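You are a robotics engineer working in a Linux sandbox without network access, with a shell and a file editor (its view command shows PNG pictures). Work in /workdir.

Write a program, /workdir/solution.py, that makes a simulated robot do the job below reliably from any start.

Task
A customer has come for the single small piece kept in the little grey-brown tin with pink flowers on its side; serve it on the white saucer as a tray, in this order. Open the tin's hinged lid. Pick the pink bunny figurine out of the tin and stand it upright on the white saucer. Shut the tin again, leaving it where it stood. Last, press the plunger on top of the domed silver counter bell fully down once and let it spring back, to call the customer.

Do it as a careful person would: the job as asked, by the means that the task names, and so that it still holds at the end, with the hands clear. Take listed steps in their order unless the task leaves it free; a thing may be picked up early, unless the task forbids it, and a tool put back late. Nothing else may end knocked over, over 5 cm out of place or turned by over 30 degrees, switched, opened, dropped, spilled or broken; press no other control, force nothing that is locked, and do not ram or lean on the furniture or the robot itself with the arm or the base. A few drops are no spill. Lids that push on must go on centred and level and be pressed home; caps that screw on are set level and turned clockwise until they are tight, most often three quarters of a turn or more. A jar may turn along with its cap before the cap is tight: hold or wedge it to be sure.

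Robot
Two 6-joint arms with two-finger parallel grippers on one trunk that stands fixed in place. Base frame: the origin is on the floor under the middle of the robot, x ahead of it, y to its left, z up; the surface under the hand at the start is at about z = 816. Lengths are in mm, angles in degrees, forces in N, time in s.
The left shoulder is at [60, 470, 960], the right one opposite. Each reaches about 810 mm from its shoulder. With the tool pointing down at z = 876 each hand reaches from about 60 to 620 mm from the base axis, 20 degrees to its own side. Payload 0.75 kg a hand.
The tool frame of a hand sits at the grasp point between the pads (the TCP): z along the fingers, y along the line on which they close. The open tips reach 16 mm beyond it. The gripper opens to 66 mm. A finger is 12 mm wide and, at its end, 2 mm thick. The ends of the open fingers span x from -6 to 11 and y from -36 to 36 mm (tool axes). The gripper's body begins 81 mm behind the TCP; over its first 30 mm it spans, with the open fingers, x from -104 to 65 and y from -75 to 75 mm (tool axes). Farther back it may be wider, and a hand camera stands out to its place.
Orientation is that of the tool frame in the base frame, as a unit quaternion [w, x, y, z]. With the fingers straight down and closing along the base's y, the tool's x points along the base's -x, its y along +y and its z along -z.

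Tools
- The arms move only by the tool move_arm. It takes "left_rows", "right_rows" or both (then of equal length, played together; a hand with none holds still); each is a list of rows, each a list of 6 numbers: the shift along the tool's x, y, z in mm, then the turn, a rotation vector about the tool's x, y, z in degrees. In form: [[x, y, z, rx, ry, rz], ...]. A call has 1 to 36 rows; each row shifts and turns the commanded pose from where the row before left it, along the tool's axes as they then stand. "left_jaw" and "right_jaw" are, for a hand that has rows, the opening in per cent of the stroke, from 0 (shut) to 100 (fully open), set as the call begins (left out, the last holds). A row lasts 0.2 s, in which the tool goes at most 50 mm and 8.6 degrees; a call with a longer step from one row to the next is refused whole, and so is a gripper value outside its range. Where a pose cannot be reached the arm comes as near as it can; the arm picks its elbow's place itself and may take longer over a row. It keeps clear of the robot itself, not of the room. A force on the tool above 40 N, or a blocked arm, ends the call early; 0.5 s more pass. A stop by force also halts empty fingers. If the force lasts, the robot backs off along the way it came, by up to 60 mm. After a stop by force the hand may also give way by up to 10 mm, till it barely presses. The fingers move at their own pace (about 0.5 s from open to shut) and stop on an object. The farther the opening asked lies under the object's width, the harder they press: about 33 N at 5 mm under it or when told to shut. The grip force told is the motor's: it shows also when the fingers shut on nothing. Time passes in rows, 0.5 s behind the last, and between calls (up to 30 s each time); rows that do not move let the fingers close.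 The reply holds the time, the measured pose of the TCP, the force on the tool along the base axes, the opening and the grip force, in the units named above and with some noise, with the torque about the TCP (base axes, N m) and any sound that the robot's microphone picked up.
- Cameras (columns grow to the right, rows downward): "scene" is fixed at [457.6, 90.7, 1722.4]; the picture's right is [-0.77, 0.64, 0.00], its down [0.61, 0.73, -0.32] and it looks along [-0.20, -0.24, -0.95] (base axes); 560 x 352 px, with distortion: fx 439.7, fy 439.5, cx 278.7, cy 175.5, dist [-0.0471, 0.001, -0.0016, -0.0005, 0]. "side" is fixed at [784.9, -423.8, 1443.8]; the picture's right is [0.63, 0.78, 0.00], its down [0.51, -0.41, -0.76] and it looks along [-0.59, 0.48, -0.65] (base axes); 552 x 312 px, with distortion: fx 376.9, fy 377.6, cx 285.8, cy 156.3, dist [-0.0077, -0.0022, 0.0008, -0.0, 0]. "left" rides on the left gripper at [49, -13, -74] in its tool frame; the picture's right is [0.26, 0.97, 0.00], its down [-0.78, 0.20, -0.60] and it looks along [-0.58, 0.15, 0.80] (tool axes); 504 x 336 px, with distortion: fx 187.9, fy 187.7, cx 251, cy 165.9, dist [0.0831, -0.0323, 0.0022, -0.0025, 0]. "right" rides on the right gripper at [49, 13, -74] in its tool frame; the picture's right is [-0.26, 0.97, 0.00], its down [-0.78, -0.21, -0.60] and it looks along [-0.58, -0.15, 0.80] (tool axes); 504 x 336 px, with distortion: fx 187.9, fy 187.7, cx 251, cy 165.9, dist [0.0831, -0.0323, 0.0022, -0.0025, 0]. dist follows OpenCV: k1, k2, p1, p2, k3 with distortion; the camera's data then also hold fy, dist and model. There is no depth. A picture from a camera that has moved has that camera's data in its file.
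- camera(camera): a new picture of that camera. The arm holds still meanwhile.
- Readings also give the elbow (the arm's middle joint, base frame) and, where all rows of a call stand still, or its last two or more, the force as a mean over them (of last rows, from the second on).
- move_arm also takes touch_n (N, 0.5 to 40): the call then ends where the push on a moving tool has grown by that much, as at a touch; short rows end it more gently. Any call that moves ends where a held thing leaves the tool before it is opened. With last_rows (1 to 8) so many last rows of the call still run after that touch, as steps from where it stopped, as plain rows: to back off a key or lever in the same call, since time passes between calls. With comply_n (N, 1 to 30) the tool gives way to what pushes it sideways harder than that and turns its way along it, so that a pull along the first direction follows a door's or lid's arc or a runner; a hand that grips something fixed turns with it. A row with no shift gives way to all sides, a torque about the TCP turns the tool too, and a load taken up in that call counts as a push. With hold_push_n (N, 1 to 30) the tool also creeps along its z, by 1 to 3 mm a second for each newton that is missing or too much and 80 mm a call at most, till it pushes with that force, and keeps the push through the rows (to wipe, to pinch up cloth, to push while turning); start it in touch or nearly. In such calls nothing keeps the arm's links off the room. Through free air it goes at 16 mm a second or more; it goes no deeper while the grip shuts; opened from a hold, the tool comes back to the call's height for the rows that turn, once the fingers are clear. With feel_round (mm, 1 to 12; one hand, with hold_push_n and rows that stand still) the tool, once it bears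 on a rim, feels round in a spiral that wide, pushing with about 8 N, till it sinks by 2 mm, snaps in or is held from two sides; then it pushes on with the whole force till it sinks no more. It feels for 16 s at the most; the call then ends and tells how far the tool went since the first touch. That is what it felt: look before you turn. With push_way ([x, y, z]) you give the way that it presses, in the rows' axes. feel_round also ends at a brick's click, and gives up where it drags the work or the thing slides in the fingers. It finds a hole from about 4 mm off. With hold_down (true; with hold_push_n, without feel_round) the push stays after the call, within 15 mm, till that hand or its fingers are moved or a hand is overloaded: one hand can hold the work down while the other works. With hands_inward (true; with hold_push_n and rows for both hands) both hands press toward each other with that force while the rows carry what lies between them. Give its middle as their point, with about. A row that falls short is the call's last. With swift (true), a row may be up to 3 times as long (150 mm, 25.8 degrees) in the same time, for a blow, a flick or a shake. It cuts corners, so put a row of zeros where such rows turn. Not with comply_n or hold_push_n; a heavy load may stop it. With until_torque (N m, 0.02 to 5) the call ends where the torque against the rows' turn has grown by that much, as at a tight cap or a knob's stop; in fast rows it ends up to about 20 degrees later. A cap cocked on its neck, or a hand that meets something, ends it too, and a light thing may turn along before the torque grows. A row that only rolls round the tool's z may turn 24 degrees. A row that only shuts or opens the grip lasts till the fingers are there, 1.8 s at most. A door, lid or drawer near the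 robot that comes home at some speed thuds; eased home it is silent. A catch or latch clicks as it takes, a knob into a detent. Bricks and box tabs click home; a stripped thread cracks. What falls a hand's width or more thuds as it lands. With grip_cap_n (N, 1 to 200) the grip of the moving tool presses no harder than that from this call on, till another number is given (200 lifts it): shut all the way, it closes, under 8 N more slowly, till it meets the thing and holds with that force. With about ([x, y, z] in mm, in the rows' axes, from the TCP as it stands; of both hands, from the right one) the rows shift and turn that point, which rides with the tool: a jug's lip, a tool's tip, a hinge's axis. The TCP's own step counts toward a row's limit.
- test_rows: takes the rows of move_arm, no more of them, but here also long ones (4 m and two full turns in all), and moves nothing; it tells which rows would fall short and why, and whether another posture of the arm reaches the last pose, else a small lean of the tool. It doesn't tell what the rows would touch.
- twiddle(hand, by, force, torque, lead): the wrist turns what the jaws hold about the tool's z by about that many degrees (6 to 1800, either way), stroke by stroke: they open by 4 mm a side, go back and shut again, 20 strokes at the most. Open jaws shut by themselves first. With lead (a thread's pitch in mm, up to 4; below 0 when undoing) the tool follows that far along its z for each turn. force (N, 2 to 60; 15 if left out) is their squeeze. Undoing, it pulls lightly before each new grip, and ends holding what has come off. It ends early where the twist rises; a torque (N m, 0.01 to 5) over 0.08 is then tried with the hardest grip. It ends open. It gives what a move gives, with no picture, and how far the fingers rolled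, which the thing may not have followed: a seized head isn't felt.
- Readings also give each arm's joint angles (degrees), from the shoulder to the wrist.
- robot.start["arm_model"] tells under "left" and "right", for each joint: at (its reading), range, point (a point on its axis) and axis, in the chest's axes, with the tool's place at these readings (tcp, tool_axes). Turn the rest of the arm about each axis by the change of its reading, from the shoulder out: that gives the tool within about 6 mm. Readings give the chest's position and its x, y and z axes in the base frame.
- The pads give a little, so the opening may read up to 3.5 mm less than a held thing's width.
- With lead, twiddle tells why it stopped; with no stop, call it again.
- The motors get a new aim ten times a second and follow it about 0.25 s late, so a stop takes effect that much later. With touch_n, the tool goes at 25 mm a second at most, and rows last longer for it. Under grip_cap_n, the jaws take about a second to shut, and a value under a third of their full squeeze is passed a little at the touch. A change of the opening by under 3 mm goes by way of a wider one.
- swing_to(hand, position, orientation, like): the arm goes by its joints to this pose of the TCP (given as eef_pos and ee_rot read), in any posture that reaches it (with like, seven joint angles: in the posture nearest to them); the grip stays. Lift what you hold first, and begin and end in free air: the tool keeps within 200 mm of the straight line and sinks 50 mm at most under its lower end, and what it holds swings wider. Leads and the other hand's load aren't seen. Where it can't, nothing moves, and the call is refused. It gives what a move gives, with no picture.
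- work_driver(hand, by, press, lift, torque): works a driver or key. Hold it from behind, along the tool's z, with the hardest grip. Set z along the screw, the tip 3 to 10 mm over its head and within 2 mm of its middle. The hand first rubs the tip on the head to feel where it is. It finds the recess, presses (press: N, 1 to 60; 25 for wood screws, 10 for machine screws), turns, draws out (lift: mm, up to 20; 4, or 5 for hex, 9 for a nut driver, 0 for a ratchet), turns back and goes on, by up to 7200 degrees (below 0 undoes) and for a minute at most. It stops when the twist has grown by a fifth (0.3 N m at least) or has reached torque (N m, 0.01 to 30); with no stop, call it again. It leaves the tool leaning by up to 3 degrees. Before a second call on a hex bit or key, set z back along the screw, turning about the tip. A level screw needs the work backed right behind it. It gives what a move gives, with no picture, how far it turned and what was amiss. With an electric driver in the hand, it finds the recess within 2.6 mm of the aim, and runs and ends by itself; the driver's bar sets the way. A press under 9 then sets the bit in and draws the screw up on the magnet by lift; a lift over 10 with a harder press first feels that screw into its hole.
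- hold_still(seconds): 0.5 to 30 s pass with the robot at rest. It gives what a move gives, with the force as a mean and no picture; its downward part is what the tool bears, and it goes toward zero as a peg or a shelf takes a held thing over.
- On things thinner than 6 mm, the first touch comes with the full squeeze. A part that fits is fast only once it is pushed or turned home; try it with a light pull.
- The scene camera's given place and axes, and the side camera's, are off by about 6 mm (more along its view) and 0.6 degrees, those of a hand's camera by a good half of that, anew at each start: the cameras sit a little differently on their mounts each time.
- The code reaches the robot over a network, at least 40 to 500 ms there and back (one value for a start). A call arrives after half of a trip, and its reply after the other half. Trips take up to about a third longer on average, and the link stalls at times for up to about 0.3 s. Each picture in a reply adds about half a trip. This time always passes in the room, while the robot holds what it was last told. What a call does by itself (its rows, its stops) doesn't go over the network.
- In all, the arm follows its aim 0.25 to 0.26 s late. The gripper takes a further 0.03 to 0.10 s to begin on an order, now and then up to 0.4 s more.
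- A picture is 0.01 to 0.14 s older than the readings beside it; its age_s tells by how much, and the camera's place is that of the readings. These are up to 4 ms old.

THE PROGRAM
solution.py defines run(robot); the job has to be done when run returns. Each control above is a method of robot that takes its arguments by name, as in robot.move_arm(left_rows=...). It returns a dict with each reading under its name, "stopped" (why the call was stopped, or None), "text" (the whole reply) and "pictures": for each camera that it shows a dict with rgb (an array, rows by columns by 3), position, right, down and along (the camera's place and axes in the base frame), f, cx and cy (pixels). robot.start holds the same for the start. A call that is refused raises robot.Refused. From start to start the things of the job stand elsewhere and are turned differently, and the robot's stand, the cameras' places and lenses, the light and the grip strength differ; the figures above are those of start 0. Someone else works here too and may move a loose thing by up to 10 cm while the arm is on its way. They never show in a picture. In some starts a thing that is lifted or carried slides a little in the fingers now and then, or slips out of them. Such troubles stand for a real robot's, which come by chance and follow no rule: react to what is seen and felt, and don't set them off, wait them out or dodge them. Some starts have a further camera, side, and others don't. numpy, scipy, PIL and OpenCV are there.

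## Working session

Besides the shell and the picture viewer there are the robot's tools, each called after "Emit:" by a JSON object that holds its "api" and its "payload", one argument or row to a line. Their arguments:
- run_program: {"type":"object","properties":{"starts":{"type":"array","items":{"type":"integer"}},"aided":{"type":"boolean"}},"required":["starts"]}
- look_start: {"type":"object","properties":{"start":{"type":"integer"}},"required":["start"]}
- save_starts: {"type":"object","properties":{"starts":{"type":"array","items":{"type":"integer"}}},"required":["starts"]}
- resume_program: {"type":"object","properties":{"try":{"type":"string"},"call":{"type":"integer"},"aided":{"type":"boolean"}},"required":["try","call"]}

Start 0 reads:
time: 0.0
left_eef_pos: [281.8, 68.4, 1090.8]
left_ee_rot: [-0.004, 0.001, 1.0, 0.005]
left_ft_force: [0.7, 0.0, -0.1]
left_moment: [0.01, 0.0, -0.03]
left_finger_gap: 66.2
left_gripper_force: 0.1
left_joint angles: [61.0, 22.9, 0.0, 52.2, 0.2, 105.7, 60.9]
left_elbow: [144.3, 321.4, 1211.8]
right_eef_pos: [339.3, -245.2, 1099.7]
right_ee_rot: [-0.004, -0.001, 1.0, -0.004]
right_ft_force: [0.1, 0.6, -1.0]
right_moment: [0.02, -0.03, 0.01]
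right_finger_gap: 65.8
right_gripper_force: 0.1
right_joint angles: [38.9, 0.8, 0.0, 81.5, 0.0, 98.4, 38.7]
right_elbow: [107.1, -429.1, 1262.1]
chest position: [-0.0, 0.2, 960.1]
chest axes: [[1.0, 0.0, 0.0], [0.0, 1.0, 0.0], [0.0, 0.0, 1.0]]
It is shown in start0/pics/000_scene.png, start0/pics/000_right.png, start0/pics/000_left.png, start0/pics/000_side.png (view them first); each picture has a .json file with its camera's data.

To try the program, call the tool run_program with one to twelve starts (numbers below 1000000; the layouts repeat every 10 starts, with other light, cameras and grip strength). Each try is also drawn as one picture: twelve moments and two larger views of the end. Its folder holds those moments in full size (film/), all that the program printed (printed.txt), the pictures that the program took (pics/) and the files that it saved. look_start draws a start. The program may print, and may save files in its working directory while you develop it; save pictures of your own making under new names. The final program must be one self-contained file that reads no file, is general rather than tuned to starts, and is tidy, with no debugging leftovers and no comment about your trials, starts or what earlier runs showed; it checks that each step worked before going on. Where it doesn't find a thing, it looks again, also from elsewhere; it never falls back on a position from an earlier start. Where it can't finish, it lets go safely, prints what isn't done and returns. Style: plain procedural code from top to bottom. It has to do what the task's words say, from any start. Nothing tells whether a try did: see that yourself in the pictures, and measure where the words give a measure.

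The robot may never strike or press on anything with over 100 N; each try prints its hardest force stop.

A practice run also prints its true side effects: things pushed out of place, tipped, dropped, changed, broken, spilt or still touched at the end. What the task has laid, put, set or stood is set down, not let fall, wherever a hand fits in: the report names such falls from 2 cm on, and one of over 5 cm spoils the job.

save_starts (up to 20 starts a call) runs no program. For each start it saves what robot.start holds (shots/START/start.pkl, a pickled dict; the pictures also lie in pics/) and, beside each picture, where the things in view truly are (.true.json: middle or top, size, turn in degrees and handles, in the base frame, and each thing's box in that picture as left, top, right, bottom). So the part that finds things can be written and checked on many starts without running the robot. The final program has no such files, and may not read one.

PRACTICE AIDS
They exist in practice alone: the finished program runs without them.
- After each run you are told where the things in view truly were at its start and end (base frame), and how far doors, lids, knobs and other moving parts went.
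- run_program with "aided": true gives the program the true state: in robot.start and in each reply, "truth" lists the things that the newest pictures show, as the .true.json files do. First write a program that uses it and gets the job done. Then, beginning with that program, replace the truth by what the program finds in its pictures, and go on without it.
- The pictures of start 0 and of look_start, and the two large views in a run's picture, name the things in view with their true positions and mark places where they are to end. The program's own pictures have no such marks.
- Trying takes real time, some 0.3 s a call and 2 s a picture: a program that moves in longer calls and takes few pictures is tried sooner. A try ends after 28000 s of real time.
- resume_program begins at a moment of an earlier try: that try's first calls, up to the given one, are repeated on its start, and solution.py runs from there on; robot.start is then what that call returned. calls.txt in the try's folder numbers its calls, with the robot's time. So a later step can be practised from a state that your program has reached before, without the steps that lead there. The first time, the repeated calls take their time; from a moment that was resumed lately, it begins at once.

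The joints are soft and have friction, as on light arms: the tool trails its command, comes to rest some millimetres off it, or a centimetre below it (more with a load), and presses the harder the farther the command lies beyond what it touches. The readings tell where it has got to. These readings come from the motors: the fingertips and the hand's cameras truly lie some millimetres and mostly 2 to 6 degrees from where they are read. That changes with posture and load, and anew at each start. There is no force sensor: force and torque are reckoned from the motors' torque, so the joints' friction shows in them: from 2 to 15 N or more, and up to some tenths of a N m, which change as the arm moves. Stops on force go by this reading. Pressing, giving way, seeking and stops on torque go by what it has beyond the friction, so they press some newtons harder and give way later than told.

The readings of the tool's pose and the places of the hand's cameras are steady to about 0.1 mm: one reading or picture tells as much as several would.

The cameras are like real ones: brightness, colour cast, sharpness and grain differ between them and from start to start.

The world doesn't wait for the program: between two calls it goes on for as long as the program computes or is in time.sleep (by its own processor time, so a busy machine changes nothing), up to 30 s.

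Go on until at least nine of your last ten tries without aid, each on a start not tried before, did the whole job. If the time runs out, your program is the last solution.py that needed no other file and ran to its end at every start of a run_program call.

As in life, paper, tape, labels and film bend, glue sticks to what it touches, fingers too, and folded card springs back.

```bash
cd /workdir; ls -laR . | head -50; cat start0/pics/*.json; nproc; python3 -V; python3 -c "import cv2, scipy, numpy; print(cv2.__version__, scipy.__version__, numpy.__version__)"; pip list 2>/dev/null
```

```text
.:
total 16
drwxr-xr-x  4 agent agent 4096 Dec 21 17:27 .
drwxr-xr-x 22 root  root  4096 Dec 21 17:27 ..
drwxr-xr-x  2 agent agent 4096 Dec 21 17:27 pics
drwxr-xr-x  3 agent agent 4096 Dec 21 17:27 start0

./pics:
total 8
drwxr-xr-x 2 agent agent 4096 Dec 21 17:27 .
drwxr-xr-x 4 agent agent 4096 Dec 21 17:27 ..

./start0:
total 12
drwxr-xr-x 3 agent agent 4096 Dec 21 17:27 .
drwxr-xr-x 4 agent agent 4096 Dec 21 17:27 ..
drwxr-xr-x 2 agent agent 4096 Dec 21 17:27 pics

./start0/pics:
total 980
drwxr-xr-x 2 agent agent   4096 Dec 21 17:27 .
drwxr-xr-x 3 agent agent   4096 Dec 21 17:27 ..
-rw-r--r-- 1 agent agent    270 Jan  1  1970 000_left.json
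-rw-r--r-- 1 agent agent 232412 Jan  1  1970 000_left.png
-rw-r--r-- 1 agent agent    277 Jan  1  1970 000_right.json
-rw-r--r-- 1 agent agent 216359 Jan  1  1970 000_right.png
-rw-r--r-- 1 agent agent    272 Jan  1  1970 000_scene.json
-rw-r--r-- 1 agent agent 288635 Jan  1  1970 000_scene.png
-rw-r--r-- 1 agent agent    273 Jan  1  1970 000_side.json
-rw-r--r-- 1 agent agent 237419 Jan  1  1970 000_side.png
{"position": [232.6, 54.7, 1164.1], "right": [-0.2534, 0.9672, 0.014], "down": [0.7816, 0.1961, 0.5922], "along": [0.57, 0.161, -0.8057], "f": 187.9, "cx": 251.0, "cy": 165.9, "fy": 187.7, "dist": [0.0831, -0.0323, 0.0022, -0.0025, 0], "model": "radial", "age_s": 0.129}{"position": [291.3, -230.7, 1175.1], "right": [0.2552, 0.9668, -0.0082], "down": [0.7812, -0.2012, 0.591], "along": [0.5697, -0.1572, -0.8067], "f": 187.9, "cx": 251.0, "cy": 165.9, "fy": 187.7, "dist": [0.0831, -0.0323, 0.0022, -0.0025, 0], "model": "radial", "age_s": 0.134}{"position": [457.6, 90.7, 1722.4], "right": [-0.7671, 0.6415, 0.0], "down": [0.608, 0.727, -0.3191], "along": [-0.2047, -0.2448, -0.9477], "f": 439.7, "cx": 278.7, "cy": 175.5, "fy": 439.5, "dist": [-0.0471, 0.001, -0.0016, -0.0005, 0], "model": "radial", "age_s": 0.132}{"position": [784.9, -423.8, 1443.8], "right": [0.6313, 0.7755, 0.0], "down": [0.5059, -0.4119, -0.7579], "along": [-0.5878, 0.4785, -0.6524], "f": 376.9, "cx": 285.8, "cy": 156.3, "fy": 377.6, "dist": [-0.0077, -0.0022, 0.0008, -0.0, 0], "model": "radial", "age_s": 0.126}2
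Python 3.13.15
4.12.0 1.16.1 2.3.5
```

View /workdir/start0/pics/000_scene.png

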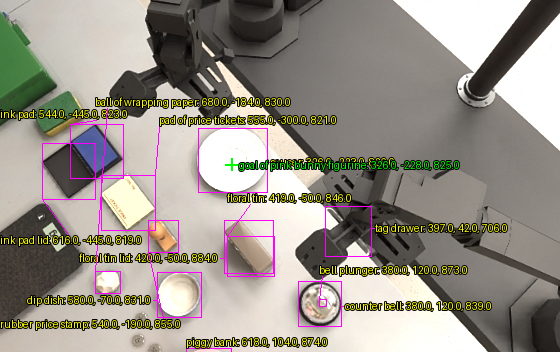

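View /workdir/start0/pics/000_side.png

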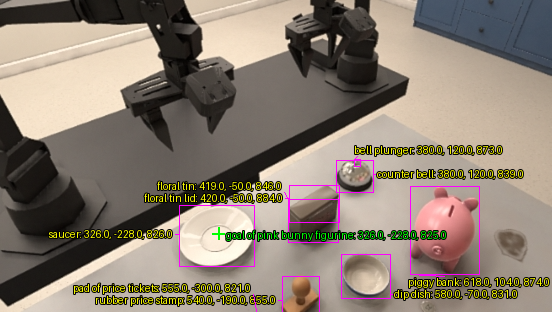

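View /workdir/start0/pics/000_left.png

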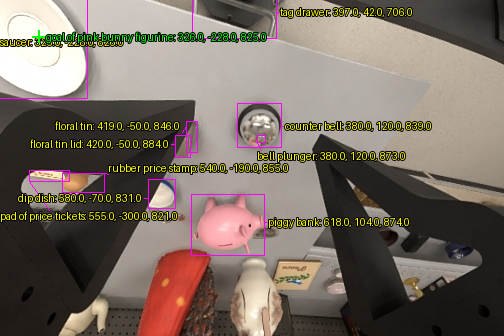

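View /workdir/start0/pics/000_right.png

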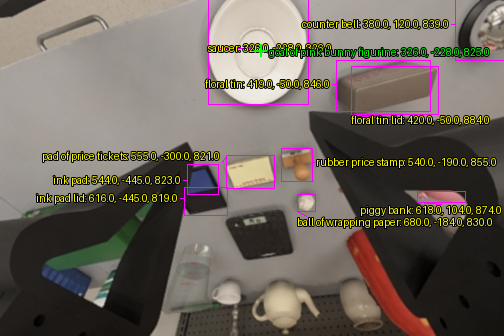

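Emit:
{"api": "save_starts", "payload": {
  "starts": [0,1,2,3,4,5,6,7,8,9,10,11,12,13,14,15,16,17,18,19]
}}

```text
shots/0: start.pkl, pics/000_scene.true.json, pics/000_right.true.json, pics/000_left.true.json, pics/000_side.true.json
shots/1: start.pkl, pics/000_scene.true.json, pics/000_right.true.json, pics/000_left.true.json, pics/000_side.true.json
shots/2: start.pkl, pics/000_scene.true.json, pics/000_right.true.json, pics/000_left.true.json, pics/000_side.true.json
shots/3: start.pkl, pics/000_scene.true.json, pics/000_right.true.json, pics/000_left.true.json, pics/000_side.true.json
shots/4: start.pkl, pics/000_scene.true.json, pics/000_right.true.json, pics/000_left.true.json, pics/000_side.true.json
shots/5: start.pkl, pics/000_scene.true.json, pics/000_right.true.json, pics/000_left.true.json, pics/000_side.true.json
shots/6: start.pkl, pics/000_scene.true.json, pics/000_right.true.json, pics/000_left.true.json, pics/000_side.true.json
shots/7: start.pkl, pics/000_scene.true.json, pics/000_right.true.json, pics/000_left.true.json, pics/000_side.true.json
shots/8: start.pkl, pics/000_scene.true.json, pics/000_right.true.json, pics/000_left.true.json, pics/000_side.true.json
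shots/9: start.pkl, pics/000_scene.true.json, pics/000_right.true.json, pics/000_left.true.json, pics/000_side.true.json
shots/10: start.pkl, pics/000_scene.true.json, pics/000_right.true.json, pics/000_left.true.json, pics/000_side.true.json
shots/11: start.pkl, pics/000_scene.true.json, pics/000_right.true.json, pics/000_left.true.json, pics/000_side.true.json
shots/12: start.pkl, pics/000_scene.true.json, pics/000_right.true.json, pics/000_left.true.json, pics/000_side.true.json
shots/13: start.pkl, pics/000_scene.true.json, pics/000_right.true.json, pics/000_left.true.json, pics/000_side.true.json
shots/14: start.pkl, pics/000_scene.true.json, pics/000_right.true.json, pics/000_left.true.json, pics/000_side.true.json
shots/15: start.pkl, pics/000_scene.true.json, pics/000_right.true.json, pics/000_left.true.json, pics/000_side.true.json
shots/16: start.pkl, pics/000_scene.true.json, pics/000_right.true.json, pics/000_left.true.json, pics/000_side.true.json
shots/17: start.pkl, pics/000_scene.true.json, pics/000_right.true.json, pics/000_left.true.json, pics/000_side.true.json
shots/18: start.pkl, pics/000_scene.true.json, pics/000_right.true.json, pics/000_left.true.json, pics/000_side.true.json
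shots/19: start.pkl, pics/000_scene.true.json, pics/000_right.true.json, pics/000_left.true.json, pics/000_side.true.json
```

```bash
cd /workdir; ls shots/0 shots/0/pics; cat shots/0/pics/000_scene.true.json; echo; python3 -c "
import pickle
s=pickle.load(open('shots/0/start.pkl','rb'))
for k,v in s.items():
    if k=='pictures':
        for c,p in v.items():
            print(c,{kk:(vv if kk!='rgb' else vv.shape) for kk,vv in p.items()})
    else: print(k,':',v)
"
```

```text
shots/0:
pics
start.pkl

shots/0/pics:
000_left.json
000_left.png
000_left.true.json
000_right.json
000_right.png
000_right.true.json
000_scene.json
000_scene.png
000_scene.true.json
000_side.json
000_side.png
000_side.true.json
{"time_s": 0.0, "things": [{"name": "floral tin lid", "centre": [420.0, -50.0, 884.0], "handles": [[399.0, -50.0, 882.0]], "moves": "turns", "axis": [0.0, 1.0, 0.0], "pivot": [439.0, -50.0, 876.0], "now": -0.0, "shut_open": [0.0, 100.0], "box": [224, 220, 273, 273]}, {"name": "saucer", "centre": [326.0, -228.0, 826.0], "size": [150.0, 148.0, 20.0], "yaw": 171.0, "tilt": 0, "foot_top_z": [816.0, 836.0], "box": [198, 128, 267, 192]}, {"name": "bell plunger", "centre": [380.0, 120.0, 873.0], "handles": [[380.0, 120.0, 876.0]], "moves": "slides", "axis": [0.0, 0.0, -1.0], "now": -0.0, "shut_open": [0.0, 6.0], "box": [319, 299, 326, 306]}, {"name": "counter bell", "centre": [380.0, 120.0, 839.0], "size": [86.0, 86.0, 46.0], "yaw": -90.0, "tilt": 0, "foot_top_z": [816.0, 862.0], "box": [298, 281, 341, 326]}, {"name": "floral tin", "centre": [419.0, -50.0, 846.0], "size": [105.0, 40.0, 60.0], "yaw": -90.0, "tilt": 0, "foot_top_z": [816.0, 876.0], "box": [227, 236, 274, 276]}, {"name": "rubber price stamp", "centre": [540.0, -190.0, 855.0], "size": [62.0, 32.0, 78.0], "yaw": -90.0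, "tilt": 0, "foot_top_z": [816.0, 894.0], "handles": [[540.0, -190.0, 877.0]], "box": [148, 220, 178, 252]}, {"name": "pad of price tickets", "centre": [555.0, -300.0, 821.0], "size": [100.0, 70.0, 10.0], "yaw": -90.0, "tilt": 0, "foot_top_z": [816.0, 826.0], "box": [101, 175, 155, 230]}, {"name": "ink pad", "centre": [544.0, -445.0, 823.0], "size": [110.0, 71.0, 14.0], "yaw": -90.0, "tilt": 0, "foot_top_z": [816.0, 830.0], "box": [70, 124, 123, 178]}, {"name": "tag drawer", "centre": [397.0, 42.0, 706.0], "handles": [[208.0, 42.0, 721.0]], "moves": "slides", "axis": [-1.0, 0.0, 0.0], "now": 0.0, "shut_open": [0.0, 340.0], "box": [325, 206, 371, 256]}, {"name": "piggy bank", "centre": [618.0, 104.0, 874.0], "size": [165.0, 104.0, 116.0], "yaw": -70.0, "tilt": 180, "foot_top_z": [816.0, 932.0], "box": [186, 348, 231, 358]}, {"name": "dip dish", "centre": [580.0, -70.0, 831.0], "size": [85.0, 83.0, 30.0], "yaw": -90.0, "tilt": 0, "foot_top_z": [816.0, 846.0], "box": [157, 272, 201, 317]}, {"name": "ball of wrapping paper", "centre": [680.0, -184.0, 830.0], "corners": [[702.0, -181.0, 831.0], [680.0, -163.0, 833.0], [657.0, -190.0, 830.0], [680.0, -204.0, 824.0]], "top_z": 849.0, "box": [95, 271, 120, 293]}, {"name": "ink pad lid", "centre": [616.0, -445.0, 819.0], "handles": [[652.0, -445.0, 821.0]], "moves": "turns", "axis": [0.0, 1.0, 0.0], "pivot": [580.0, -445.0, 825.0], "now": 180.0, "shut_open": [0.0, 180.0], "box": [42, 143, 95, 199]}]}
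stopped : None
text : time: 0.0
left_eef_pos: [281.8, 68.4, 1090.8]
left_ee_rot: [-0.004, 0.001, 1.0, 0.005]
left_ft_force: [0.7, 0.0, -0.1]
left_moment: [0.01, 0.0, -0.03]
left_finger_gap: 66.2
left_gripper_force: 0.1
left_joint angles: [61.0, 22.9, 0.0, 52.2, 0.2, 105.7, 60.9]
left_elbow: [144.3, 321.4, 1211.8]
right_eef_pos: [339.3, -245.2, 1099.7]
right_ee_rot: [-0.004, -0.001, 1.0, -0.004]
right_ft_force: [0.1, 0.6, -1.0]
right_moment: [0.02, -0.03, 0.01]
right_finger_gap: 65.8
right_gripper_force: 0.1
right_joint angles: [38.9, 0.8, 0.0, 81.5, 0.0, 98.4, 38.7]
right_elbow: [107.1, -429.1, 1262.1]
chest position: [-0.0, 0.2, 960.1]
chest axes: [[1.0, 0.0, 0.0], [0.0, 1.0, 0.0], [0.0, 0.0, 1.0]]
time : 0.0
left_eef_pos : [281.8, 68.4, 1090.8]
left_ee_rot : [-0.004, 0.001, 1.0, 0.005]
left_ft_force : [0.7, 0.0, -0.1]
left_moment : [0.01, 0.0, -0.03]
left_finger_gap : 66.2
left_gripper_force : 0.1
left_joint angles : [61.0, 22.9, 0.0, 52.2, 0.2, 105.7, 60.9]
left_elbow : [144.3, 321.4, 1211.8]
right_eef_pos : [339.3, -245.2, 1099.7]
right_ee_rot : [-0.004, -0.001, 1.0, -0.004]
right_ft_force : [0.1, 0.6, -1.0]
right_moment : [0.02, -0.03, 0.01]
right_finger_gap : 65.8
right_gripper_force : 0.1
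right_joint angles : [38.9, 0.8, 0.0, 81.5, 0.0, 98.4, 38.7]
right_elbow : [107.1, -429.1, 1262.1]
chest position : [-0.0, 0.2, 960.1]
chest axes : [[1.0, 0.0, 0.0], [0.0, 1.0, 0.0], [0.0, 0.0, 1.0]]
scene {'position': array([ 457.6,   90.7, 1722.4]), 'right': array([-0.7671,  0.6415,  0.    ]), 'down': array([ 0.608 ,  0.727 , -0.3191]), 'along': array([-0.2047, -0.2448, -0.9477]), 'f': 439.7, 'cx': 278.7, 'cy': 175.5, 'fy': 439.5, 'dist': array([-0.0471,  0.001 , -0.0016, -0.0005,  0.    ]), 'model': 'radial', 'age_s': 0.132, 'rgb': (352, 560, 3)}
right {'position': array([ 291.3, -230.7, 1175.1]), 'right': array([ 0.2552,  0.9668, -0.0082]), 'down': array([ 0.7812, -0.2012,  0.591 ]), 'along': array([ 0.5697, -0.1572, -0.8067]), 'f': 187.9, 'cx': 251.0, 'cy': 165.9, 'fy': 187.7, 'dist': array([ 0.0831, -0.0323,  0.0022, -0.0025,  0.    ]), 'model': 'radial', 'age_s': 0.134, 'rgb': (336, 504, 3)}
left {'position': array([ 232.6,   54.7, 1164.1]), 'right': array([-0.2534,  0.9672,  0.014 ]), 'down': array([0.7816, 0.1961, 0.5922]), 'along': array([ 0.57  ,  0.161 , -0.8057]), 'f': 187.9, 'cx': 251.0, 'cy': 165.9, 'fy': 187.7, 'dist': array([ 0.0831, -0.0323,  0.0022, -0.0025,  0.    ]), 'model': 'radial', 'age_s': 0.129, 'rgb': (336, 504, 3)}
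side {'position': array([ 784.9, -423.8, 1443.8]), 'right': array([0.6313, 0.7755, 0.    ]), 'down': array([ 0.5059, -0.4119, -0.7579]), 'along': array([-0.5878,  0.4785, -0.6524]), 'f': 376.9, 'cx': 285.8, 'cy': 156.3, 'fy': 377.6, 'dist': array([-0.0077, -0.0022,  0.0008, -0.    ,  0.    ]), 'model': 'radial', 'age_s': 0.126, 'rgb': (312, 552, 3)}
arm_model : {'left': {'at': [61.04, 22.91, 0.0, 52.17, 0.15, 105.72, 60.92], 'range': [[-175.0, 175.0], [-104.0, 70.0], [0.0, 0.0], [2.0, 178.0], [-175.0, 175.0], [-105.0, 126.0], [-175.0, 175.0]], 'point': [[60.0, 470.0, -48.0], [60.0, 470.0, 0.0], [60.0, 470.0, 0.0], [143.1, 319.8, 253.2], [236.7, 150.7, 304.7], [283.4, 66.2, 330.4], [282.5, 67.3, 225.7]], 'axis': [[0.0, 0.0, -1.0], [0.875, 0.4842, 0.0], [0.0, 0.0, 0.0], [0.875, 0.4842, 0.0], [-0.4678, 0.8455, -0.2575], [0.8753, 0.4836, -0.0025], [0.0089, -0.0109, 0.9999]], 'slides': [False, False, False, False, False, False, False], 'tcp': [281.7, 68.4, 130.7], 'tool_axes': [[-1.0, 0.002, 0.0082], [0.0021, 0.9999, 0.0109], [-0.0081, 0.0109, -0.9999]]}, 'right': {'at': [38.87, 0.78, 0.0, 81.51, -0.01, 98.36, 38.73], 'range': [[-175.0, 175.0], [-104.0, 70.0], [0.0, 0.0], [2.0, 178.0], [-175.0, 175.0], [-105.0, 126.0], [-175.0, 175.0]], 'point': [[60.0, -470.0, -48.1], [60.0, -470.0, 0.0], [60.0, -470.0, 0.0], [109.6, -430.1, 299.2], [263.9, -305.7, 326.0], [341.0, -243.5, 339.4], [340.1, -244.3, 234.7]], 'axis': [[0.0, 0.0, 1.0], [-0.6275, 0.7786, 0.0], [0.0, 0.0, 0.0], [-0.6275, 0.7786, 0.0], [0.7716, 0.6218, 0.1342], [-0.6275, 0.7786, -0.0002], [-0.0088, -0.0073, -0.9999]], 'slides': [False, False, False, False, False, False, False], 'tcp': [339.3, -245.0, 139.7], 'tool_axes': [[-1.0, -0.0015, 0.008], [-0.0016, 1.0, -0.0073], [-0.008, -0.0073, -0.9999]]}}
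```

```bash
cd /workdir; cat > summ.py <<'E'
import pickle, json, glob, numpy as np
for s in range(20):
    st=pickle.load(open(f'shots/{s}/start.pkl','rb'))
    T={}
    for f in glob.glob(f'shots/{s}/pics/*.true.json'):
        for t in json.load(open(f))['things']: T[t['name']]=t
    print('==',s, st['left_eef_pos'], st['right_eef_pos'], st['chest position'], 'scene', st['pictures']['scene']['position'], st['pictures']['scene']['f'], st['pictures']['scene']['rgb'].shape, 'side', st['pictures'].get('side',{}).get('position'))
    for n in ['floral tin','floral tin lid','saucer','counter bell','bell plunger']:
        t=dict(T.get(n,{})); t.pop('box',None); t.pop('name',None); print('   ',n,t)
    if s<10: print('   others', [(n,t['centre']) for n,t in T.items() if n not in ['floral tin','floral tin lid','saucer','counter bell','bell plunger']])
E
python3 summ.py
```

```text
== 0 [281.8, 68.4, 1090.8] [339.3, -245.2, 1099.7] [-0.0, 0.2, 960.1] scene [ 457.6   90.7 1722.4] 439.7 (352, 560, 3) side [ 784.9 -423.8 1443.8]
    floral tin {'centre': [419.0, -50.0, 846.0], 'size': [105.0, 40.0, 60.0], 'yaw': -90.0, 'tilt': 0, 'foot_top_z': [816.0, 876.0]}
    floral tin lid {'centre': [420.0, -50.0, 884.0], 'handles': [[399.0, -50.0, 882.0]], 'moves': 'turns', 'axis': [0.0, 1.0, 0.0], 'pivot': [439.0, -50.0, 876.0], 'now': -0.0, 'shut_open': [0.0, 100.0]}
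    saucer {'centre': [326.0, -228.0, 826.0], 'size': [150.0, 148.0, 20.0], 'yaw': 171.0, 'tilt': 0, 'foot_top_z': [816.0, 836.0]}
    counter bell {'centre': [380.0, 120.0, 839.0], 'size': [86.0, 86.0, 46.0], 'yaw': -90.0, 'tilt': 0, 'foot_top_z': [816.0, 862.0]}
    bell plunger {'centre': [380.0, 120.0, 873.0], 'handles': [[380.0, 120.0, 876.0]], 'moves': 'slides', 'axis': [0.0, 0.0, -1.0], 'now': -0.0, 'shut_open': [0.0, 6.0]}
   others [('rubber price stamp', [540.0, -190.0, 855.0]), ('pad of price tickets', [555.0, -300.0, 821.0]), ('ink pad', [544.0, -445.0, 823.0]), ('tag drawer', [397.0, 42.0, 706.0]), ('piggy bank', [618.0, 104.0, 874.0]), ('dip dish', [580.0, -70.0, 831.0]), ('ball of wrapping paper', [680.0, -184.0, 830.0]), ('ink pad lid', [616.0, -445.0, 819.0])]
== 1 [363.7, 206.8, 1032.5] [325.2, -139.7, 1032.5] [-0.2, -0.1, 959.9] scene [ 277.4 -152.1 2139.4] 451.9 (352, 560, 3) side [ 839.3 -429.5 1470.5]
    floral tin {'centre': [469.0, 50.0, 846.0], 'size': [105.0, 40.0, 60.0], 'yaw': -90.0, 'tilt': 0, 'foot_top_z': [816.0, 876.0]}
    floral tin lid {'centre': [470.0, 50.0, 884.0], 'handles': [[449.0, 50.0, 882.0]], 'moves': 'turns', 'axis': [0.0, 1.0, 0.0], 'pivot': [489.0, 50.0, 876.0], 'now': -0.0, 'shut_open': [0.0, 100.0]}
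    saucer {'centre': [409.0, -228.0, 826.0], 'size': [150.0, 148.0, 20.0], 'yaw': -4.0, 'tilt': 0, 'foot_top_z': [816.0, 836.0]}
    counter bell {'centre': [430.0, 220.0, 839.0], 'size': [86.0, 86.0, 46.0], 'yaw': -90.0, 'tilt': 0, 'foot_top_z': [816.0, 862.0]}
    bell plunger {'centre': [430.0, 220.0, 873.0], 'handles': [[430.0, 220.0, 876.0]], 'moves': 'slides', 'axis': [0.0, 0.0, -1.0], 'now': -0.0, 'shut_open': [0.0, 6.0]}
   others [('rubber price stamp', [590.0, -90.0, 855.0]), ('tag drawer', [447.0, 142.0, 706.0]), ('piggy bank', [668.0, 204.0, 874.0]), ('pad of price tickets', [605.0, -200.0, 821.0]), ('dip dish', [630.0, 30.0, 831.0]), ('ink pad', [594.0, -345.0, 823.0]), ('coin', [735.0, 80.0, 817.0])]
== 2 [278.0, 83.9, 1067.6] [370.4, -194.0, 1032.0] [-0.1, 0.0, 960.1] scene [ 218.2 -149.3 1782.5] 416.6 (352, 560, 3) side [ 872.8  102.9 1462.1]
    floral tin {'centre': [419.0, -50.0, 846.0], 'size': [105.0, 40.0, 60.0], 'yaw': -90.0, 'tilt': 0, 'foot_top_z': [816.0, 876.0]}
    floral tin lid {'centre': [420.0, -50.0, 884.0], 'handles': [[399.0, -50.0, 882.0]], 'moves': 'turns', 'axis': [0.0, 1.0, 0.0], 'pivot': [439.0, -50.0, 876.0], 'now': -0.0, 'shut_open': [0.0, 100.0]}
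    saucer {'centre': [337.0, -232.0, 826.0], 'size': [150.0, 148.0, 20.0], 'yaw': 149.0, 'tilt': 0, 'foot_top_z': [816.0, 836.0]}
    counter bell {'centre': [380.0, 120.0, 839.0], 'size': [86.0, 86.0, 46.0], 'yaw': -90.0, 'tilt': 0, 'foot_top_z': [816.0, 862.0]}
    bell plunger {'centre': [380.0, 120.0, 873.0], 'handles': [[380.0, 120.0, 876.0]], 'moves': 'slides', 'axis': [0.0, 0.0, -1.0], 'now': -0.0, 'shut_open': [0.0, 6.0]}
   others [('rubber price stamp', [540.0, -190.0, 855.0]), ('pad of price tickets', [555.0, -300.0, 821.0]), ('dip dish', [580.0, -70.0, 831.0]), ('ink pad', [544.0, -445.0, 823.0]), ('ball of wrapping paper', [680.0, -184.0, 830.0]), ('tag drawer', [397.0, 42.0, 706.0]), ('coin', [685.0, -20.0, 817.0]), ('piggy bank', [618.0, 104.0, 874.0]), ('ink pad lid', [616.0, -445.0, 819.0])]
== 3 [261.2, 126.4, 1102.4] [315.6, -160.6, 1032.0] [0.2, -0.1, 960.0] scene [ 203.  -114.7 1815.2] 376.7 (352, 560, 3) side [ -90.1  391.  1529.7]
    floral tin {'centre': [419.0, 0.0, 846.0], 'size': [105.0, 40.0, 60.0], 'yaw': -90.0, 'tilt': 0, 'foot_top_z': [816.0, 876.0]}
    floral tin lid {'centre': [420.0, 0.0, 884.0], 'handles': [[399.0, 0.0, 882.0]], 'moves': 'turns', 'axis': [0.0, 1.0, 0.0], 'pivot': [439.0, 0.0, 876.0], 'now': -0.0, 'shut_open': [0.0, 100.0]}
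    saucer {'centre': [367.0, -286.0, 826.0], 'size': [150.0, 148.0, 20.0], 'yaw': 123.0, 'tilt': 0, 'foot_top_z': [816.0, 836.0]}
    counter bell {'centre': [380.0, 170.0, 839.0], 'size': [86.0, 86.0, 46.0], 'yaw': -90.0, 'tilt': 0, 'foot_top_z': [816.0, 862.0]}
    bell plunger {'centre': [380.0, 170.0, 873.0], 'handles': [[380.0, 170.0, 876.0]], 'moves': 'slides', 'axis': [0.0, 0.0, -1.0], 'now': -0.0, 'shut_open': [0.0, 6.0]}
   others [('rubber price stamp', [540.0, -140.0, 855.0]), ('pad of price tickets', [555.0, -250.0, 821.0]), ('dip dish', [580.0, -20.0, 831.0]), ('ink pad', [544.0, -395.0, 823.0]), ('tag drawer', [397.0, 92.0, 706.0]), ('ball of wrapping paper', [680.0, -134.0, 830.0]), ('piggy bank', [618.0, 154.0, 874.0]), ('coin', [672.0, -35.0, 817.0]), ('ink pad lid', [616.0, -395.0, 819.0])]
== 4 [347.7, 66.7, 1030.8] [263.0, -121.8, 1086.5] [-0.1, 0.1, 959.9] scene [ 464.4 -330.6 2094.5] 451.9 (352, 560, 3) side [ 826.5 -152.7 1572.6]
    floral tin {'centre': [419.0, -50.0, 846.0], 'size': [105.0, 40.0, 60.0], 'yaw': -90.0, 'tilt': 0, 'foot_top_z': [816.0, 876.0]}
    floral tin lid {'centre': [420.0, -50.0, 884.0], 'handles': [[399.0, -50.0, 882.0]], 'moves': 'turns', 'axis': [0.0, 1.0, 0.0], 'pivot': [439.0, -50.0, 876.0], 'now': -0.0, 'shut_open': [0.0, 100.0]}
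    saucer {'centre': [369.0, -224.0, 826.0], 'size': [150.0, 148.0, 20.0], 'yaw': 152.0, 'tilt': 0, 'foot_top_z': [816.0, 836.0]}
    counter bell {'centre': [380.0, 120.0, 839.0], 'size': [86.0, 86.0, 46.0], 'yaw': -90.0, 'tilt': 0, 'foot_top_z': [816.0, 862.0]}
    bell plunger {'centre': [380.0, 120.0, 873.0], 'handles': [[380.0, 120.0, 876.0]], 'moves': 'slides', 'axis': [0.0, 0.0, -1.0], 'now': -0.0, 'shut_open': [0.0, 6.0]}
   others [('piggy bank', [618.0, 104.0, 874.0]), ('tag drawer', [397.0, 42.0, 706.0]), ('dip dish', [580.0, -70.0, 831.0]), ('rubber price stamp', [540.0, -190.0, 855.0]), ('coin', [700.0, -55.0, 817.0]), ('pad of price tickets', [555.0, -300.0, 821.0])]
== 5 [314.2, 165.1, 1092.5] [325.8, -137.6, 1031.9] [0.0, -0.0, 960.2] scene [ 464.8 -288.5 1741.3] 338.7 (352, 560, 3) side [ 947.5  153.1 1439.7]
    floral tin {'centre': [469.0, 0.0, 846.0], 'size': [105.0, 40.0, 60.0], 'yaw': -90.0, 'tilt': 0, 'foot_top_z': [816.0, 876.0]}
    floral tin lid {'centre': [470.0, 0.0, 884.0], 'handles': [[449.0, 0.0, 882.0]], 'moves': 'turns', 'axis': [0.0, 1.0, 0.0], 'pivot': [489.0, 0.0, 876.0], 'now': -0.0, 'shut_open': [0.0, 100.0]}
    saucer {'centre': [418.0, -221.0, 826.0], 'size': [150.0, 148.0, 20.0], 'yaw': 168.0, 'tilt': 0, 'foot_top_z': [816.0, 836.0]}
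    counter bell {'centre': [430.0, 170.0, 839.0], 'size': [86.0, 86.0, 46.0], 'yaw': -90.0, 'tilt': 0, 'foot_top_z': [816.0, 862.0]}
    bell plunger {'centre': [430.0, 170.0, 873.0], 'handles': [[430.0, 170.0, 876.0]], 'moves': 'slides', 'axis': [0.0, 0.0, -1.0], 'now': -0.0, 'shut_open': [0.0, 6.0]}
   others [('rubber price stamp', [590.0, -140.0, 855.0]), ('pad of price tickets', [605.0, -250.0, 821.0]), ('dip dish', [630.0, -20.0, 831.0]), ('piggy bank', [668.0, 154.0, 874.0]), ('tag drawer', [447.0, 92.0, 706.0]), ('ink pad', [594.0, -395.0, 823.0]), ('ball of wrapping paper', [730.0, -134.0, 830.0])]
== 6 [358.2, 216.6, 1060.5] [265.9, -115.6, 1068.1] [-0.1, -0.2, 960.2] scene [ 523.3  -10.6 1803.8] 451.9 (352, 560, 3) side [ 391.2 -754.7 1487. ]
    floral tin {'centre': [419.0, 50.0, 846.0], 'size': [105.0, 40.0, 60.0], 'yaw': -90.0, 'tilt': 0, 'foot_top_z': [816.0, 876.0]}
    floral tin lid {'centre': [420.0, 50.0, 884.0], 'handles': [[399.0, 50.0, 882.0]], 'moves': 'turns', 'axis': [0.0, 1.0, 0.0], 'pivot': [439.0, 50.0, 876.0], 'now': -0.0, 'shut_open': [0.0, 100.0]}
    saucer {'centre': [388.0, -282.0, 826.0], 'size': [150.0, 148.0, 20.0], 'yaw': 58.0, 'tilt': 0, 'foot_top_z': [816.0, 836.0]}
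    counter bell {'centre': [380.0, 220.0, 839.0], 'size': [86.0, 86.0, 46.0], 'yaw': -90.0, 'tilt': 0, 'foot_top_z': [816.0, 862.0]}
    bell plunger {'centre': [380.0, 220.0, 873.0], 'handles': [[380.0, 220.0, 876.0]], 'moves': 'slides', 'axis': [0.0, 0.0, -1.0], 'now': -0.0, 'shut_open': [0.0, 6.0]}
   others [('piggy bank', [618.0, 204.0, 874.0]), ('rubber price stamp', [540.0, -90.0, 855.0]), ('tag drawer', [397.0, 142.0, 706.0]), ('dip dish', [580.0, 30.0, 831.0]), ('pad of price tickets', [555.0, -200.0, 821.0]), ('coin', [672.0, 15.0, 817.0]), ('ink pad', [544.0, -345.0, 823.0])]
== 7 [268.6, 110.6, 1095.5] [339.8, -98.9, 1031.1] [0.0, 0.1, 960.1] scene [ 558.1 -163.7 1730.5] 394.8 (352, 560, 3) side [1014.7  349.5 1829.9]
    floral tin {'centre': [519.0, 50.0, 846.0], 'size': [105.0, 40.0, 60.0], 'yaw': -90.0, 'tilt': 0, 'foot_top_z': [816.0, 876.0]}
    floral tin lid {'centre': [520.0, 50.0, 884.0], 'handles': [[499.0, 50.0, 882.0]], 'moves': 'turns', 'axis': [0.0, 1.0, 0.0], 'pivot': [539.0, 50.0, 876.0], 'now': -0.0, 'shut_open': [0.0, 100.0]}
    saucer {'centre': [424.0, -185.0, 826.0], 'size': [150.0, 148.0, 20.0], 'yaw': -2.0, 'tilt': 0, 'foot_top_z': [816.0, 836.0]}
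    counter bell {'centre': [480.0, 220.0, 839.0], 'size': [86.0, 86.0, 46.0], 'yaw': -90.0, 'tilt': 0, 'foot_top_z': [816.0, 862.0]}
    bell plunger {'centre': [480.0, 220.0, 873.0], 'handles': [[480.0, 220.0, 876.0]], 'moves': 'slides', 'axis': [0.0, 0.0, -1.0], 'now': -0.0, 'shut_open': [0.0, 6.0]}
   others [('rubber price stamp', [640.0, -90.0, 855.0]), ('pad of price tickets', [655.0, -200.0, 821.0]), ('dip dish', [680.0, 30.0, 831.0]), ('ink pad', [644.0, -345.0, 823.0]), ('tag drawer', [497.0, 142.0, 706.0])]
== 8 [275.2, 93.9, 1094.0] [325.0, -141.1, 1032.3] [0.0, -0.1, 960.0] scene [ 444.8 -191.  1757.4] 347.1 (352, 560, 3) side [ 754.8  335.5 1461.5]
    floral tin {'centre': [419.0, 0.0, 846.0], 'size': [105.0, 40.0, 60.0], 'yaw': -90.0, 'tilt': 0, 'foot_top_z': [816.0, 876.0]}
    floral tin lid {'centre': [420.0, 0.0, 884.0], 'handles': [[399.0, 0.0, 882.0]], 'moves': 'turns', 'axis': [0.0, 1.0, 0.0], 'pivot': [439.0, 0.0, 876.0], 'now': -0.0, 'shut_open': [0.0, 100.0]}
    saucer {'centre': [330.0, -213.0, 826.0], 'size': [150.0, 148.0, 20.0], 'yaw': -127.0, 'tilt': 0, 'foot_top_z': [816.0, 836.0]}
    counter bell {'centre': [380.0, 170.0, 839.0], 'size': [86.0, 86.0, 46.0], 'yaw': -90.0, 'tilt': 0, 'foot_top_z': [816.0, 862.0]}
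    bell plunger {'centre': [380.0, 170.0, 873.0], 'handles': [[380.0, 170.0, 876.0]], 'moves': 'slides', 'axis': [0.0, 0.0, -1.0], 'now': -0.0, 'shut_open': [0.0, 6.0]}
   others [('rubber price stamp', [540.0, -140.0, 855.0]), ('pad of price tickets', [555.0, -250.0, 821.0]), ('dip dish', [580.0, -20.0, 831.0]), ('ink pad', [544.0, -395.0, 823.0]), ('tag drawer', [397.0, 92.0, 706.0]), ('piggy bank', [618.0, 154.0, 874.0]), ('ball of wrapping paper', [680.0, -134.0, 830.0]), ('coin', [672.0, -35.0, 817.0]), ('ink pad lid', [616.0, -395.0, 819.0])]
== 9 [274.0, 96.8, 1059.7] [369.1, -197.2, 1032.6] [-0.0, -0.1, 960.0] scene [ 406.4 -347.  1749.8] 330.9 (352, 560, 3) side [ 952.9  190.4 1432. ]
    floral tin {'centre': [469.0, 0.0, 846.0], 'size': [105.0, 40.0, 60.0], 'yaw': -90.0, 'tilt': 0, 'foot_top_z': [816.0, 876.0]}
    floral tin lid {'centre': [470.0, 0.0, 884.0], 'handles': [[449.0, 0.0, 882.0]], 'moves': 'turns', 'axis': [0.0, 1.0, 0.0], 'pivot': [489.0, 0.0, 876.0], 'now': -0.0, 'shut_open': [0.0, 100.0]}
    saucer {'centre': [421.0, -254.0, 826.0], 'size': [150.0, 148.0, 20.0], 'yaw': 13.0, 'tilt': 0, 'foot_top_z': [816.0, 836.0]}
    counter bell {'centre': [430.0, 170.0, 839.0], 'size': [86.0, 86.0, 46.0], 'yaw': -90.0, 'tilt': 0, 'foot_top_z': [816.0, 862.0]}
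    bell plunger {'centre': [430.0, 170.0, 873.0], 'handles': [[430.0, 170.0, 876.0]], 'moves': 'slides', 'axis': [0.0, 0.0, -1.0], 'now': -0.0, 'shut_open': [0.0, 6.0]}
   others [('rubber price stamp', [590.0, -140.0, 855.0]), ('pad of price tickets', [605.0, -250.0, 821.0]), ('ink pad', [594.0, -395.0, 823.0]), ('dip dish', [630.0, -20.0, 831.0]), ('tag drawer', [447.0, 92.0, 706.0]), ('ink pad lid', [666.0, -395.0, 819.0]), ('ball of wrapping paper', [730.0, -134.0, 830.0]), ('piggy bank', [668.0, 154.0, 874.0]), ('coin', [722.0, -35.0, 817.0]), ('sponge', [610.0, -520.0, 832.0])]
== 10 [346.2, 73.6, 1030.5] [372.4, -190.7, 1032.0] [-0.1, -0.1, 959.8] scene [ 156.1 -125.1 1759.1] 449.0 (352, 560, 3) side [ 707.7  409.9 1386.8]
    floral tin {'centre': [419.0, -50.0, 846.0], 'size': [105.0, 40.0, 60.0], 'yaw': -90.0, 'tilt': 0, 'foot_top_z': [816.0, 876.0]}
    floral tin lid {'centre': [420.0, -50.0, 884.0], 'handles': [[399.0, -50.0, 882.0]], 'moves': 'turns', 'axis': [0.0, 1.0, 0.0], 'pivot': [439.0, -50.0, 876.0], 'now': -0.0, 'shut_open': [0.0, 100.0]}
    saucer {'centre': [326.0, -228.0, 826.0], 'size': [150.0, 148.0, 20.0], 'yaw': 171.0, 'tilt': 0, 'foot_top_z': [816.0, 836.0]}
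    counter bell {'centre': [380.0, 120.0, 839.0], 'size': [86.0, 86.0, 46.0], 'yaw': -90.0, 'tilt': 0, 'foot_top_z': [816.0, 862.0]}
    bell plunger {'centre': [380.0, 120.0, 873.0], 'handles': [[380.0, 120.0, 876.0]], 'moves': 'slides', 'axis': [0.0, 0.0, -1.0], 'now': -0.0, 'shut_open': [0.0, 6.0]}
== 11 [367.3, 200.9, 1032.7] [337.1, -107.4, 1031.5] [-0.0, -0.1, 960.0] scene [ 368.2 -138.4 1789. ] 347.0 (352, 560, 3) side [ 953.1 -244.3 1448. ]
    floral tin {'centre': [469.0, 50.0, 846.0], 'size': [105.0, 40.0, 60.0], 'yaw': -90.0, 'tilt': 0, 'foot_top_z': [816.0, 876.0]}
    floral tin lid {'centre': [470.0, 50.0, 884.0], 'handles': [[449.0, 50.0, 882.0]], 'moves': 'turns', 'axis': [0.0, 1.0, 0.0], 'pivot': [489.0, 50.0, 876.0], 'now': -0.0, 'shut_open': [0.0, 100.0]}
    saucer {'centre': [409.0, -228.0, 826.0], 'size': [150.0, 148.0, 20.0], 'yaw': -4.0, 'tilt': 0, 'foot_top_z': [816.0, 836.0]}
    counter bell {'centre': [430.0, 220.0, 839.0], 'size': [86.0, 86.0, 46.0], 'yaw': -90.0, 'tilt': 0, 'foot_top_z': [816.0, 862.0]}
    bell plunger {'centre': [430.0, 220.0, 873.0], 'handles': [[430.0, 220.0, 876.0]], 'moves': 'slides', 'axis': [0.0, 0.0, -1.0], 'now': -0.0, 'shut_open': [0.0, 6.0]}
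== 12 [286.1, 51.3, 1090.8] [287.8, -206.1, 1113.7] [-0.0, 0.3, 960.0] scene [ 375.4   53.4 1765.4] 445.9 (352, 560, 3) side [-253.4 -479.2 1441.4]
    floral tin {'centre': [419.0, -50.0, 846.0], 'size': [105.0, 40.0, 60.0], 'yaw': -90.0, 'tilt': 0, 'foot_top_z': [816.0, 876.0]}
    floral tin lid {'centre': [420.0, -50.0, 884.0], 'handles': [[399.0, -50.0, 882.0]], 'moves': 'turns', 'axis': [0.0, 1.0, 0.0], 'pivot': [439.0, -50.0, 876.0], 'now': -0.0, 'shut_open': [0.0, 100.0]}
    saucer {'centre': [337.0, -232.0, 826.0], 'size': [150.0, 148.0, 20.0], 'yaw': 149.0, 'tilt': 0, 'foot_top_z': [816.0, 836.0]}
    counter bell {'centre': [380.0, 120.0, 839.0], 'size': [86.0, 86.0, 46.0], 'yaw': -90.0, 'tilt': 0, 'foot_top_z': [816.0, 862.0]}
    bell plunger {'centre': [380.0, 120.0, 873.0], 'handles': [[380.0, 120.0, 876.0]], 'moves': 'slides', 'axis': [0.0, 0.0, -1.0], 'now': -0.0, 'shut_open': [0.0, 6.0]}
== 13 [269.0, 109.7, 1061.5] [317.1, -157.6, 1032.1] [-0.1, 0.2, 959.9] scene [ 129.  -256.8 1788.7] 365.3 (352, 560, 3) side [ 348.6  586.5 1439.6]
    floral tin {'centre': [419.0, 0.0, 846.0], 'size': [105.0, 40.0, 60.0], 'yaw': -90.0, 'tilt': 0, 'foot_top_z': [816.0, 876.0]}
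    floral tin lid {'centre': [420.0, 0.0, 884.0], 'handles': [[399.0, 0.0, 882.0]], 'moves': 'turns', 'axis': [0.0, 1.0, 0.0], 'pivot': [439.0, 0.0, 876.0], 'now': -0.0, 'shut_open': [0.0, 100.0]}
    saucer {'centre': [367.0, -286.0, 826.0], 'size': [150.0, 148.0, 20.0], 'yaw': 123.0, 'tilt': 0, 'foot_top_z': [816.0, 836.0]}
    counter bell {'centre': [380.0, 170.0, 839.0], 'size': [86.0, 86.0, 46.0], 'yaw': -90.0, 'tilt': 0, 'foot_top_z': [816.0, 862.0]}
    bell plunger {'centre': [380.0, 170.0, 873.0], 'handles': [[380.0, 170.0, 876.0]], 'moves': 'slides', 'axis': [0.0, 0.0, -1.0], 'now': -0.0, 'shut_open': [0.0, 6.0]}
== 14 [341.6, 92.0, 1031.2] [356.0, -218.9, 1066.2] [-0.1, -0.3, 960.1] scene [ 426.3  -46.6 1772. ] 451.9 (352, 560, 3) side [ 827.5 -463.4 1434.4]
    floral tin {'centre': [419.0, -50.0, 846.0], 'size': [105.0, 40.0, 60.0], 'yaw': -90.0, 'tilt': 0, 'foot_top_z': [816.0, 876.0]}
    floral tin lid {'centre': [420.0, -50.0, 884.0], 'handles': [[399.0, -50.0, 882.0]], 'moves': 'turns', 'axis': [0.0, 1.0, 0.0], 'pivot': [439.0, -50.0, 876.0], 'now': -0.0, 'shut_open': [0.0, 100.0]}
    saucer {'centre': [369.0, -224.0, 826.0], 'size': [150.0, 148.0, 20.0], 'yaw': 152.0, 'tilt': 0, 'foot_top_z': [816.0, 836.0]}
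    counter bell {'centre': [380.0, 120.0, 839.0], 'size': [86.0, 86.0, 46.0], 'yaw': -90.0, 'tilt': 0, 'foot_top_z': [816.0, 862.0]}
    bell plunger {'centre': [380.0, 120.0, 873.0], 'handles': [[380.0, 120.0, 876.0]], 'moves': 'slides', 'axis': [0.0, 0.0, -1.0], 'now': -0.0, 'shut_open': [0.0, 6.0]}
== 15 [318.8, 155.2, 1031.7] [316.4, -157.5, 1032.1] [0.1, 0.0, 960.0] scene [ 419.4 -126.9 1777.6] 333.0 (352, 560, 3) side [ 935.2 -228.1 1480.3]
    floral tin {'centre': [469.0, 0.0, 846.0], 'size': [105.0, 40.0, 60.0], 'yaw': -90.0, 'tilt': 0, 'foot_top_z': [816.0, 876.0]}
    floral tin lid {'centre': [470.0, 0.0, 884.0], 'handles': [[449.0, 0.0, 882.0]], 'moves': 'turns', 'axis': [0.0, 1.0, 0.0], 'pivot': [489.0, 0.0, 876.0], 'now': -0.0, 'shut_open': [0.0, 100.0]}
    saucer {'centre': [418.0, -221.0, 826.0], 'size': [150.0, 148.0, 20.0], 'yaw': 168.0, 'tilt': 0, 'foot_top_z': [816.0, 836.0]}
    counter bell {'centre': [430.0, 170.0, 839.0], 'size': [86.0, 86.0, 46.0], 'yaw': -90.0, 'tilt': 0, 'foot_top_z': [816.0, 862.0]}
    bell plunger {'centre': [430.0, 170.0, 873.0], 'handles': [[430.0, 170.0, 876.0]], 'moves': 'slides', 'axis': [0.0, 0.0, -1.0], 'now': -0.0, 'shut_open': [0.0, 6.0]}
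== 16 [313.3, 165.7, 1105.7] [264.5, -119.2, 1070.9] [-0.2, 0.1, 960.1] scene [ 583.1 -213.1 1777.9] 356.3 (352, 560, 3) side [-158.2  357.5 1531.5]
    floral tin {'centre': [419.0, 50.0, 846.0], 'size': [105.0, 40.0, 60.0], 'yaw': -90.0, 'tilt': 0, 'foot_top_z': [816.0, 876.0]}
    floral tin lid {'centre': [420.0, 50.0, 884.0], 'handles': [[399.0, 50.0, 882.0]], 'moves': 'turns', 'axis': [0.0, 1.0, 0.0], 'pivot': [439.0, 50.0, 876.0], 'now': -0.0, 'shut_open': [0.0, 100.0]}
    saucer {'centre': [388.0, -282.0, 826.0], 'size': [150.0, 148.0, 20.0], 'yaw': 58.0, 'tilt': 0, 'foot_top_z': [816.0, 836.0]}
    counter bell {'centre': [380.0, 220.0, 839.0], 'size': [86.0, 86.0, 46.0], 'yaw': -90.0, 'tilt': 0, 'foot_top_z': [816.0, 862.0]}
    bell plunger {'centre': [380.0, 220.0, 873.0], 'handles': [[380.0, 220.0, 876.0]], 'moves': 'slides', 'axis': [0.0, 0.0, -1.0], 'now': -0.0, 'shut_open': [0.0, 6.0]}
== 17 [310.6, 171.1, 1107.0] [341.1, -93.5, 1031.0] [0.0, -0.2, 960.0] scene [ 486.2 -135.9 1751.1] 407.5 (352, 560, 3) side [ 731.8  411.3 1517.4]
    floral tin {'centre': [519.0, 50.0, 846.0], 'size': [105.0, 40.0, 60.0], 'yaw': -90.0, 'tilt': 0, 'foot_top_z': [816.0, 876.0]}
    floral tin lid {'centre': [520.0, 50.0, 884.0], 'handles': [[499.0, 50.0, 882.0]], 'moves': 'turns', 'axis': [0.0, 1.0, 0.0], 'pivot': [539.0, 50.0, 876.0], 'now': -0.0, 'shut_open': [0.0, 100.0]}
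    saucer {'centre': [424.0, -185.0, 826.0], 'size': [150.0, 148.0, 20.0], 'yaw': -2.0, 'tilt': 0, 'foot_top_z': [816.0, 836.0]}
    counter bell {'centre': [480.0, 220.0, 839.0], 'size': [86.0, 86.0, 46.0], 'yaw': -90.0, 'tilt': 0, 'foot_top_z': [816.0, 862.0]}
    bell plunger {'centre': [480.0, 220.0, 873.0], 'handles': [[480.0, 220.0, 876.0]], 'moves': 'slides', 'axis': [0.0, 0.0, -1.0], 'now': -0.0, 'shut_open': [0.0, 6.0]}
== 18 [274.4, 95.2, 1062.0] [270.9, -104.4, 1093.5] [-0.0, 0.1, 960.1] scene [ 250.1   29.7 2133.5] 451.9 (352, 560, 3) side [1021.6   73.2 1835.4]
    floral tin {'centre': [419.0, 0.0, 846.0], 'size': [105.0, 40.0, 60.0], 'yaw': -90.0, 'tilt': 0, 'foot_top_z': [816.0, 876.0]}
    floral tin lid {'centre': [420.0, 0.0, 884.0], 'handles': [[399.0, 0.0, 882.0]], 'moves': 'turns', 'axis': [0.0, 1.0, 0.0], 'pivot': [439.0, 0.0, 876.0], 'now': -0.0, 'shut_open': [0.0, 100.0]}
    saucer {'centre': [330.0, -213.0, 826.0], 'size': [150.0, 148.0, 20.0], 'yaw': -127.0, 'tilt': 0, 'foot_top_z': [816.0, 836.0]}
    counter bell {'centre': [380.0, 170.0, 839.0], 'size': [86.0, 86.0, 46.0], 'yaw': -90.0, 'tilt': 0, 'foot_top_z': [816.0, 862.0]}
    bell plunger {'centre': [380.0, 170.0, 873.0], 'handles': [[380.0, 170.0, 876.0]], 'moves': 'slides', 'axis': [0.0, 0.0, -1.0], 'now': -0.0, 'shut_open': [0.0, 6.0]}
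== 19 [334.5, 117.0, 1031.5] [322.5, -146.0, 1032.0] [-0.1, 0.2, 960.2] scene [ 254.1 -165.1 1788.8] 363.6 (352, 560, 3) side [ 627.3  497.9 1466.1]
    floral tin {'centre': [469.0, 0.0, 846.0], 'size': [105.0, 40.0, 60.0], 'yaw': -90.0, 'tilt': 0, 'foot_top_z': [816.0, 876.0]}
    floral tin lid {'centre': [470.0, 0.0, 884.0], 'handles': [[449.0, 0.0, 882.0]], 'moves': 'turns', 'axis': [0.0, 1.0, 0.0], 'pivot': [489.0, 0.0, 876.0], 'now': -0.0, 'shut_open': [0.0, 100.0]}
    saucer {'centre': [421.0, -254.0, 826.0], 'size': [150.0, 148.0, 20.0], 'yaw': 13.0, 'tilt': 0, 'foot_top_z': [816.0, 836.0]}
    counter bell {'centre': [430.0, 170.0, 839.0], 'size': [86.0, 86.0, 46.0], 'yaw': -90.0, 'tilt': 0, 'foot_top_z': [816.0, 862.0]}
    bell plunger {'centre': [430.0, 170.0, 873.0], 'handles': [[430.0, 170.0, 876.0]], 'moves': 'slides', 'axis': [0.0, 0.0, -1.0], 'now': -0.0, 'shut_open': [0.0, 6.0]}
```

```bash
cd /workdir; mkdir -p viz; cat > mont.py <<'E'
import pickle, numpy as np, cv2
for cam in ['scene','side','left','right']:
  for part in range(2):
    ims=[]
    for s in range(part*10,part*10+10):
        st=pickle.load(open(f'shots/{s}/start.pkl','rb'))
        p=st['pictures'].get(cam)
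        im=np.zeros((360,560,3),np.uint8)
        if p is not None:
            r=p['rgb'][:360,:560]; im[:r.shape[0],:r.shape[1]]=r
        cv2.putText(im,str(s),(5,20),0,0.7,(255,0,0),2)
        ims.append(im)
    ims+= [np.zeros_like(ims[0])]*2
    M=np.vstack([np.hstack(ims[i*3:i*3+3]) for i in range(4)])
    cv2.imwrite(f'viz/m_{cam}_{part}.png',M[...,::-1])
E
python3 mont.py
```

```text
(no output)
```

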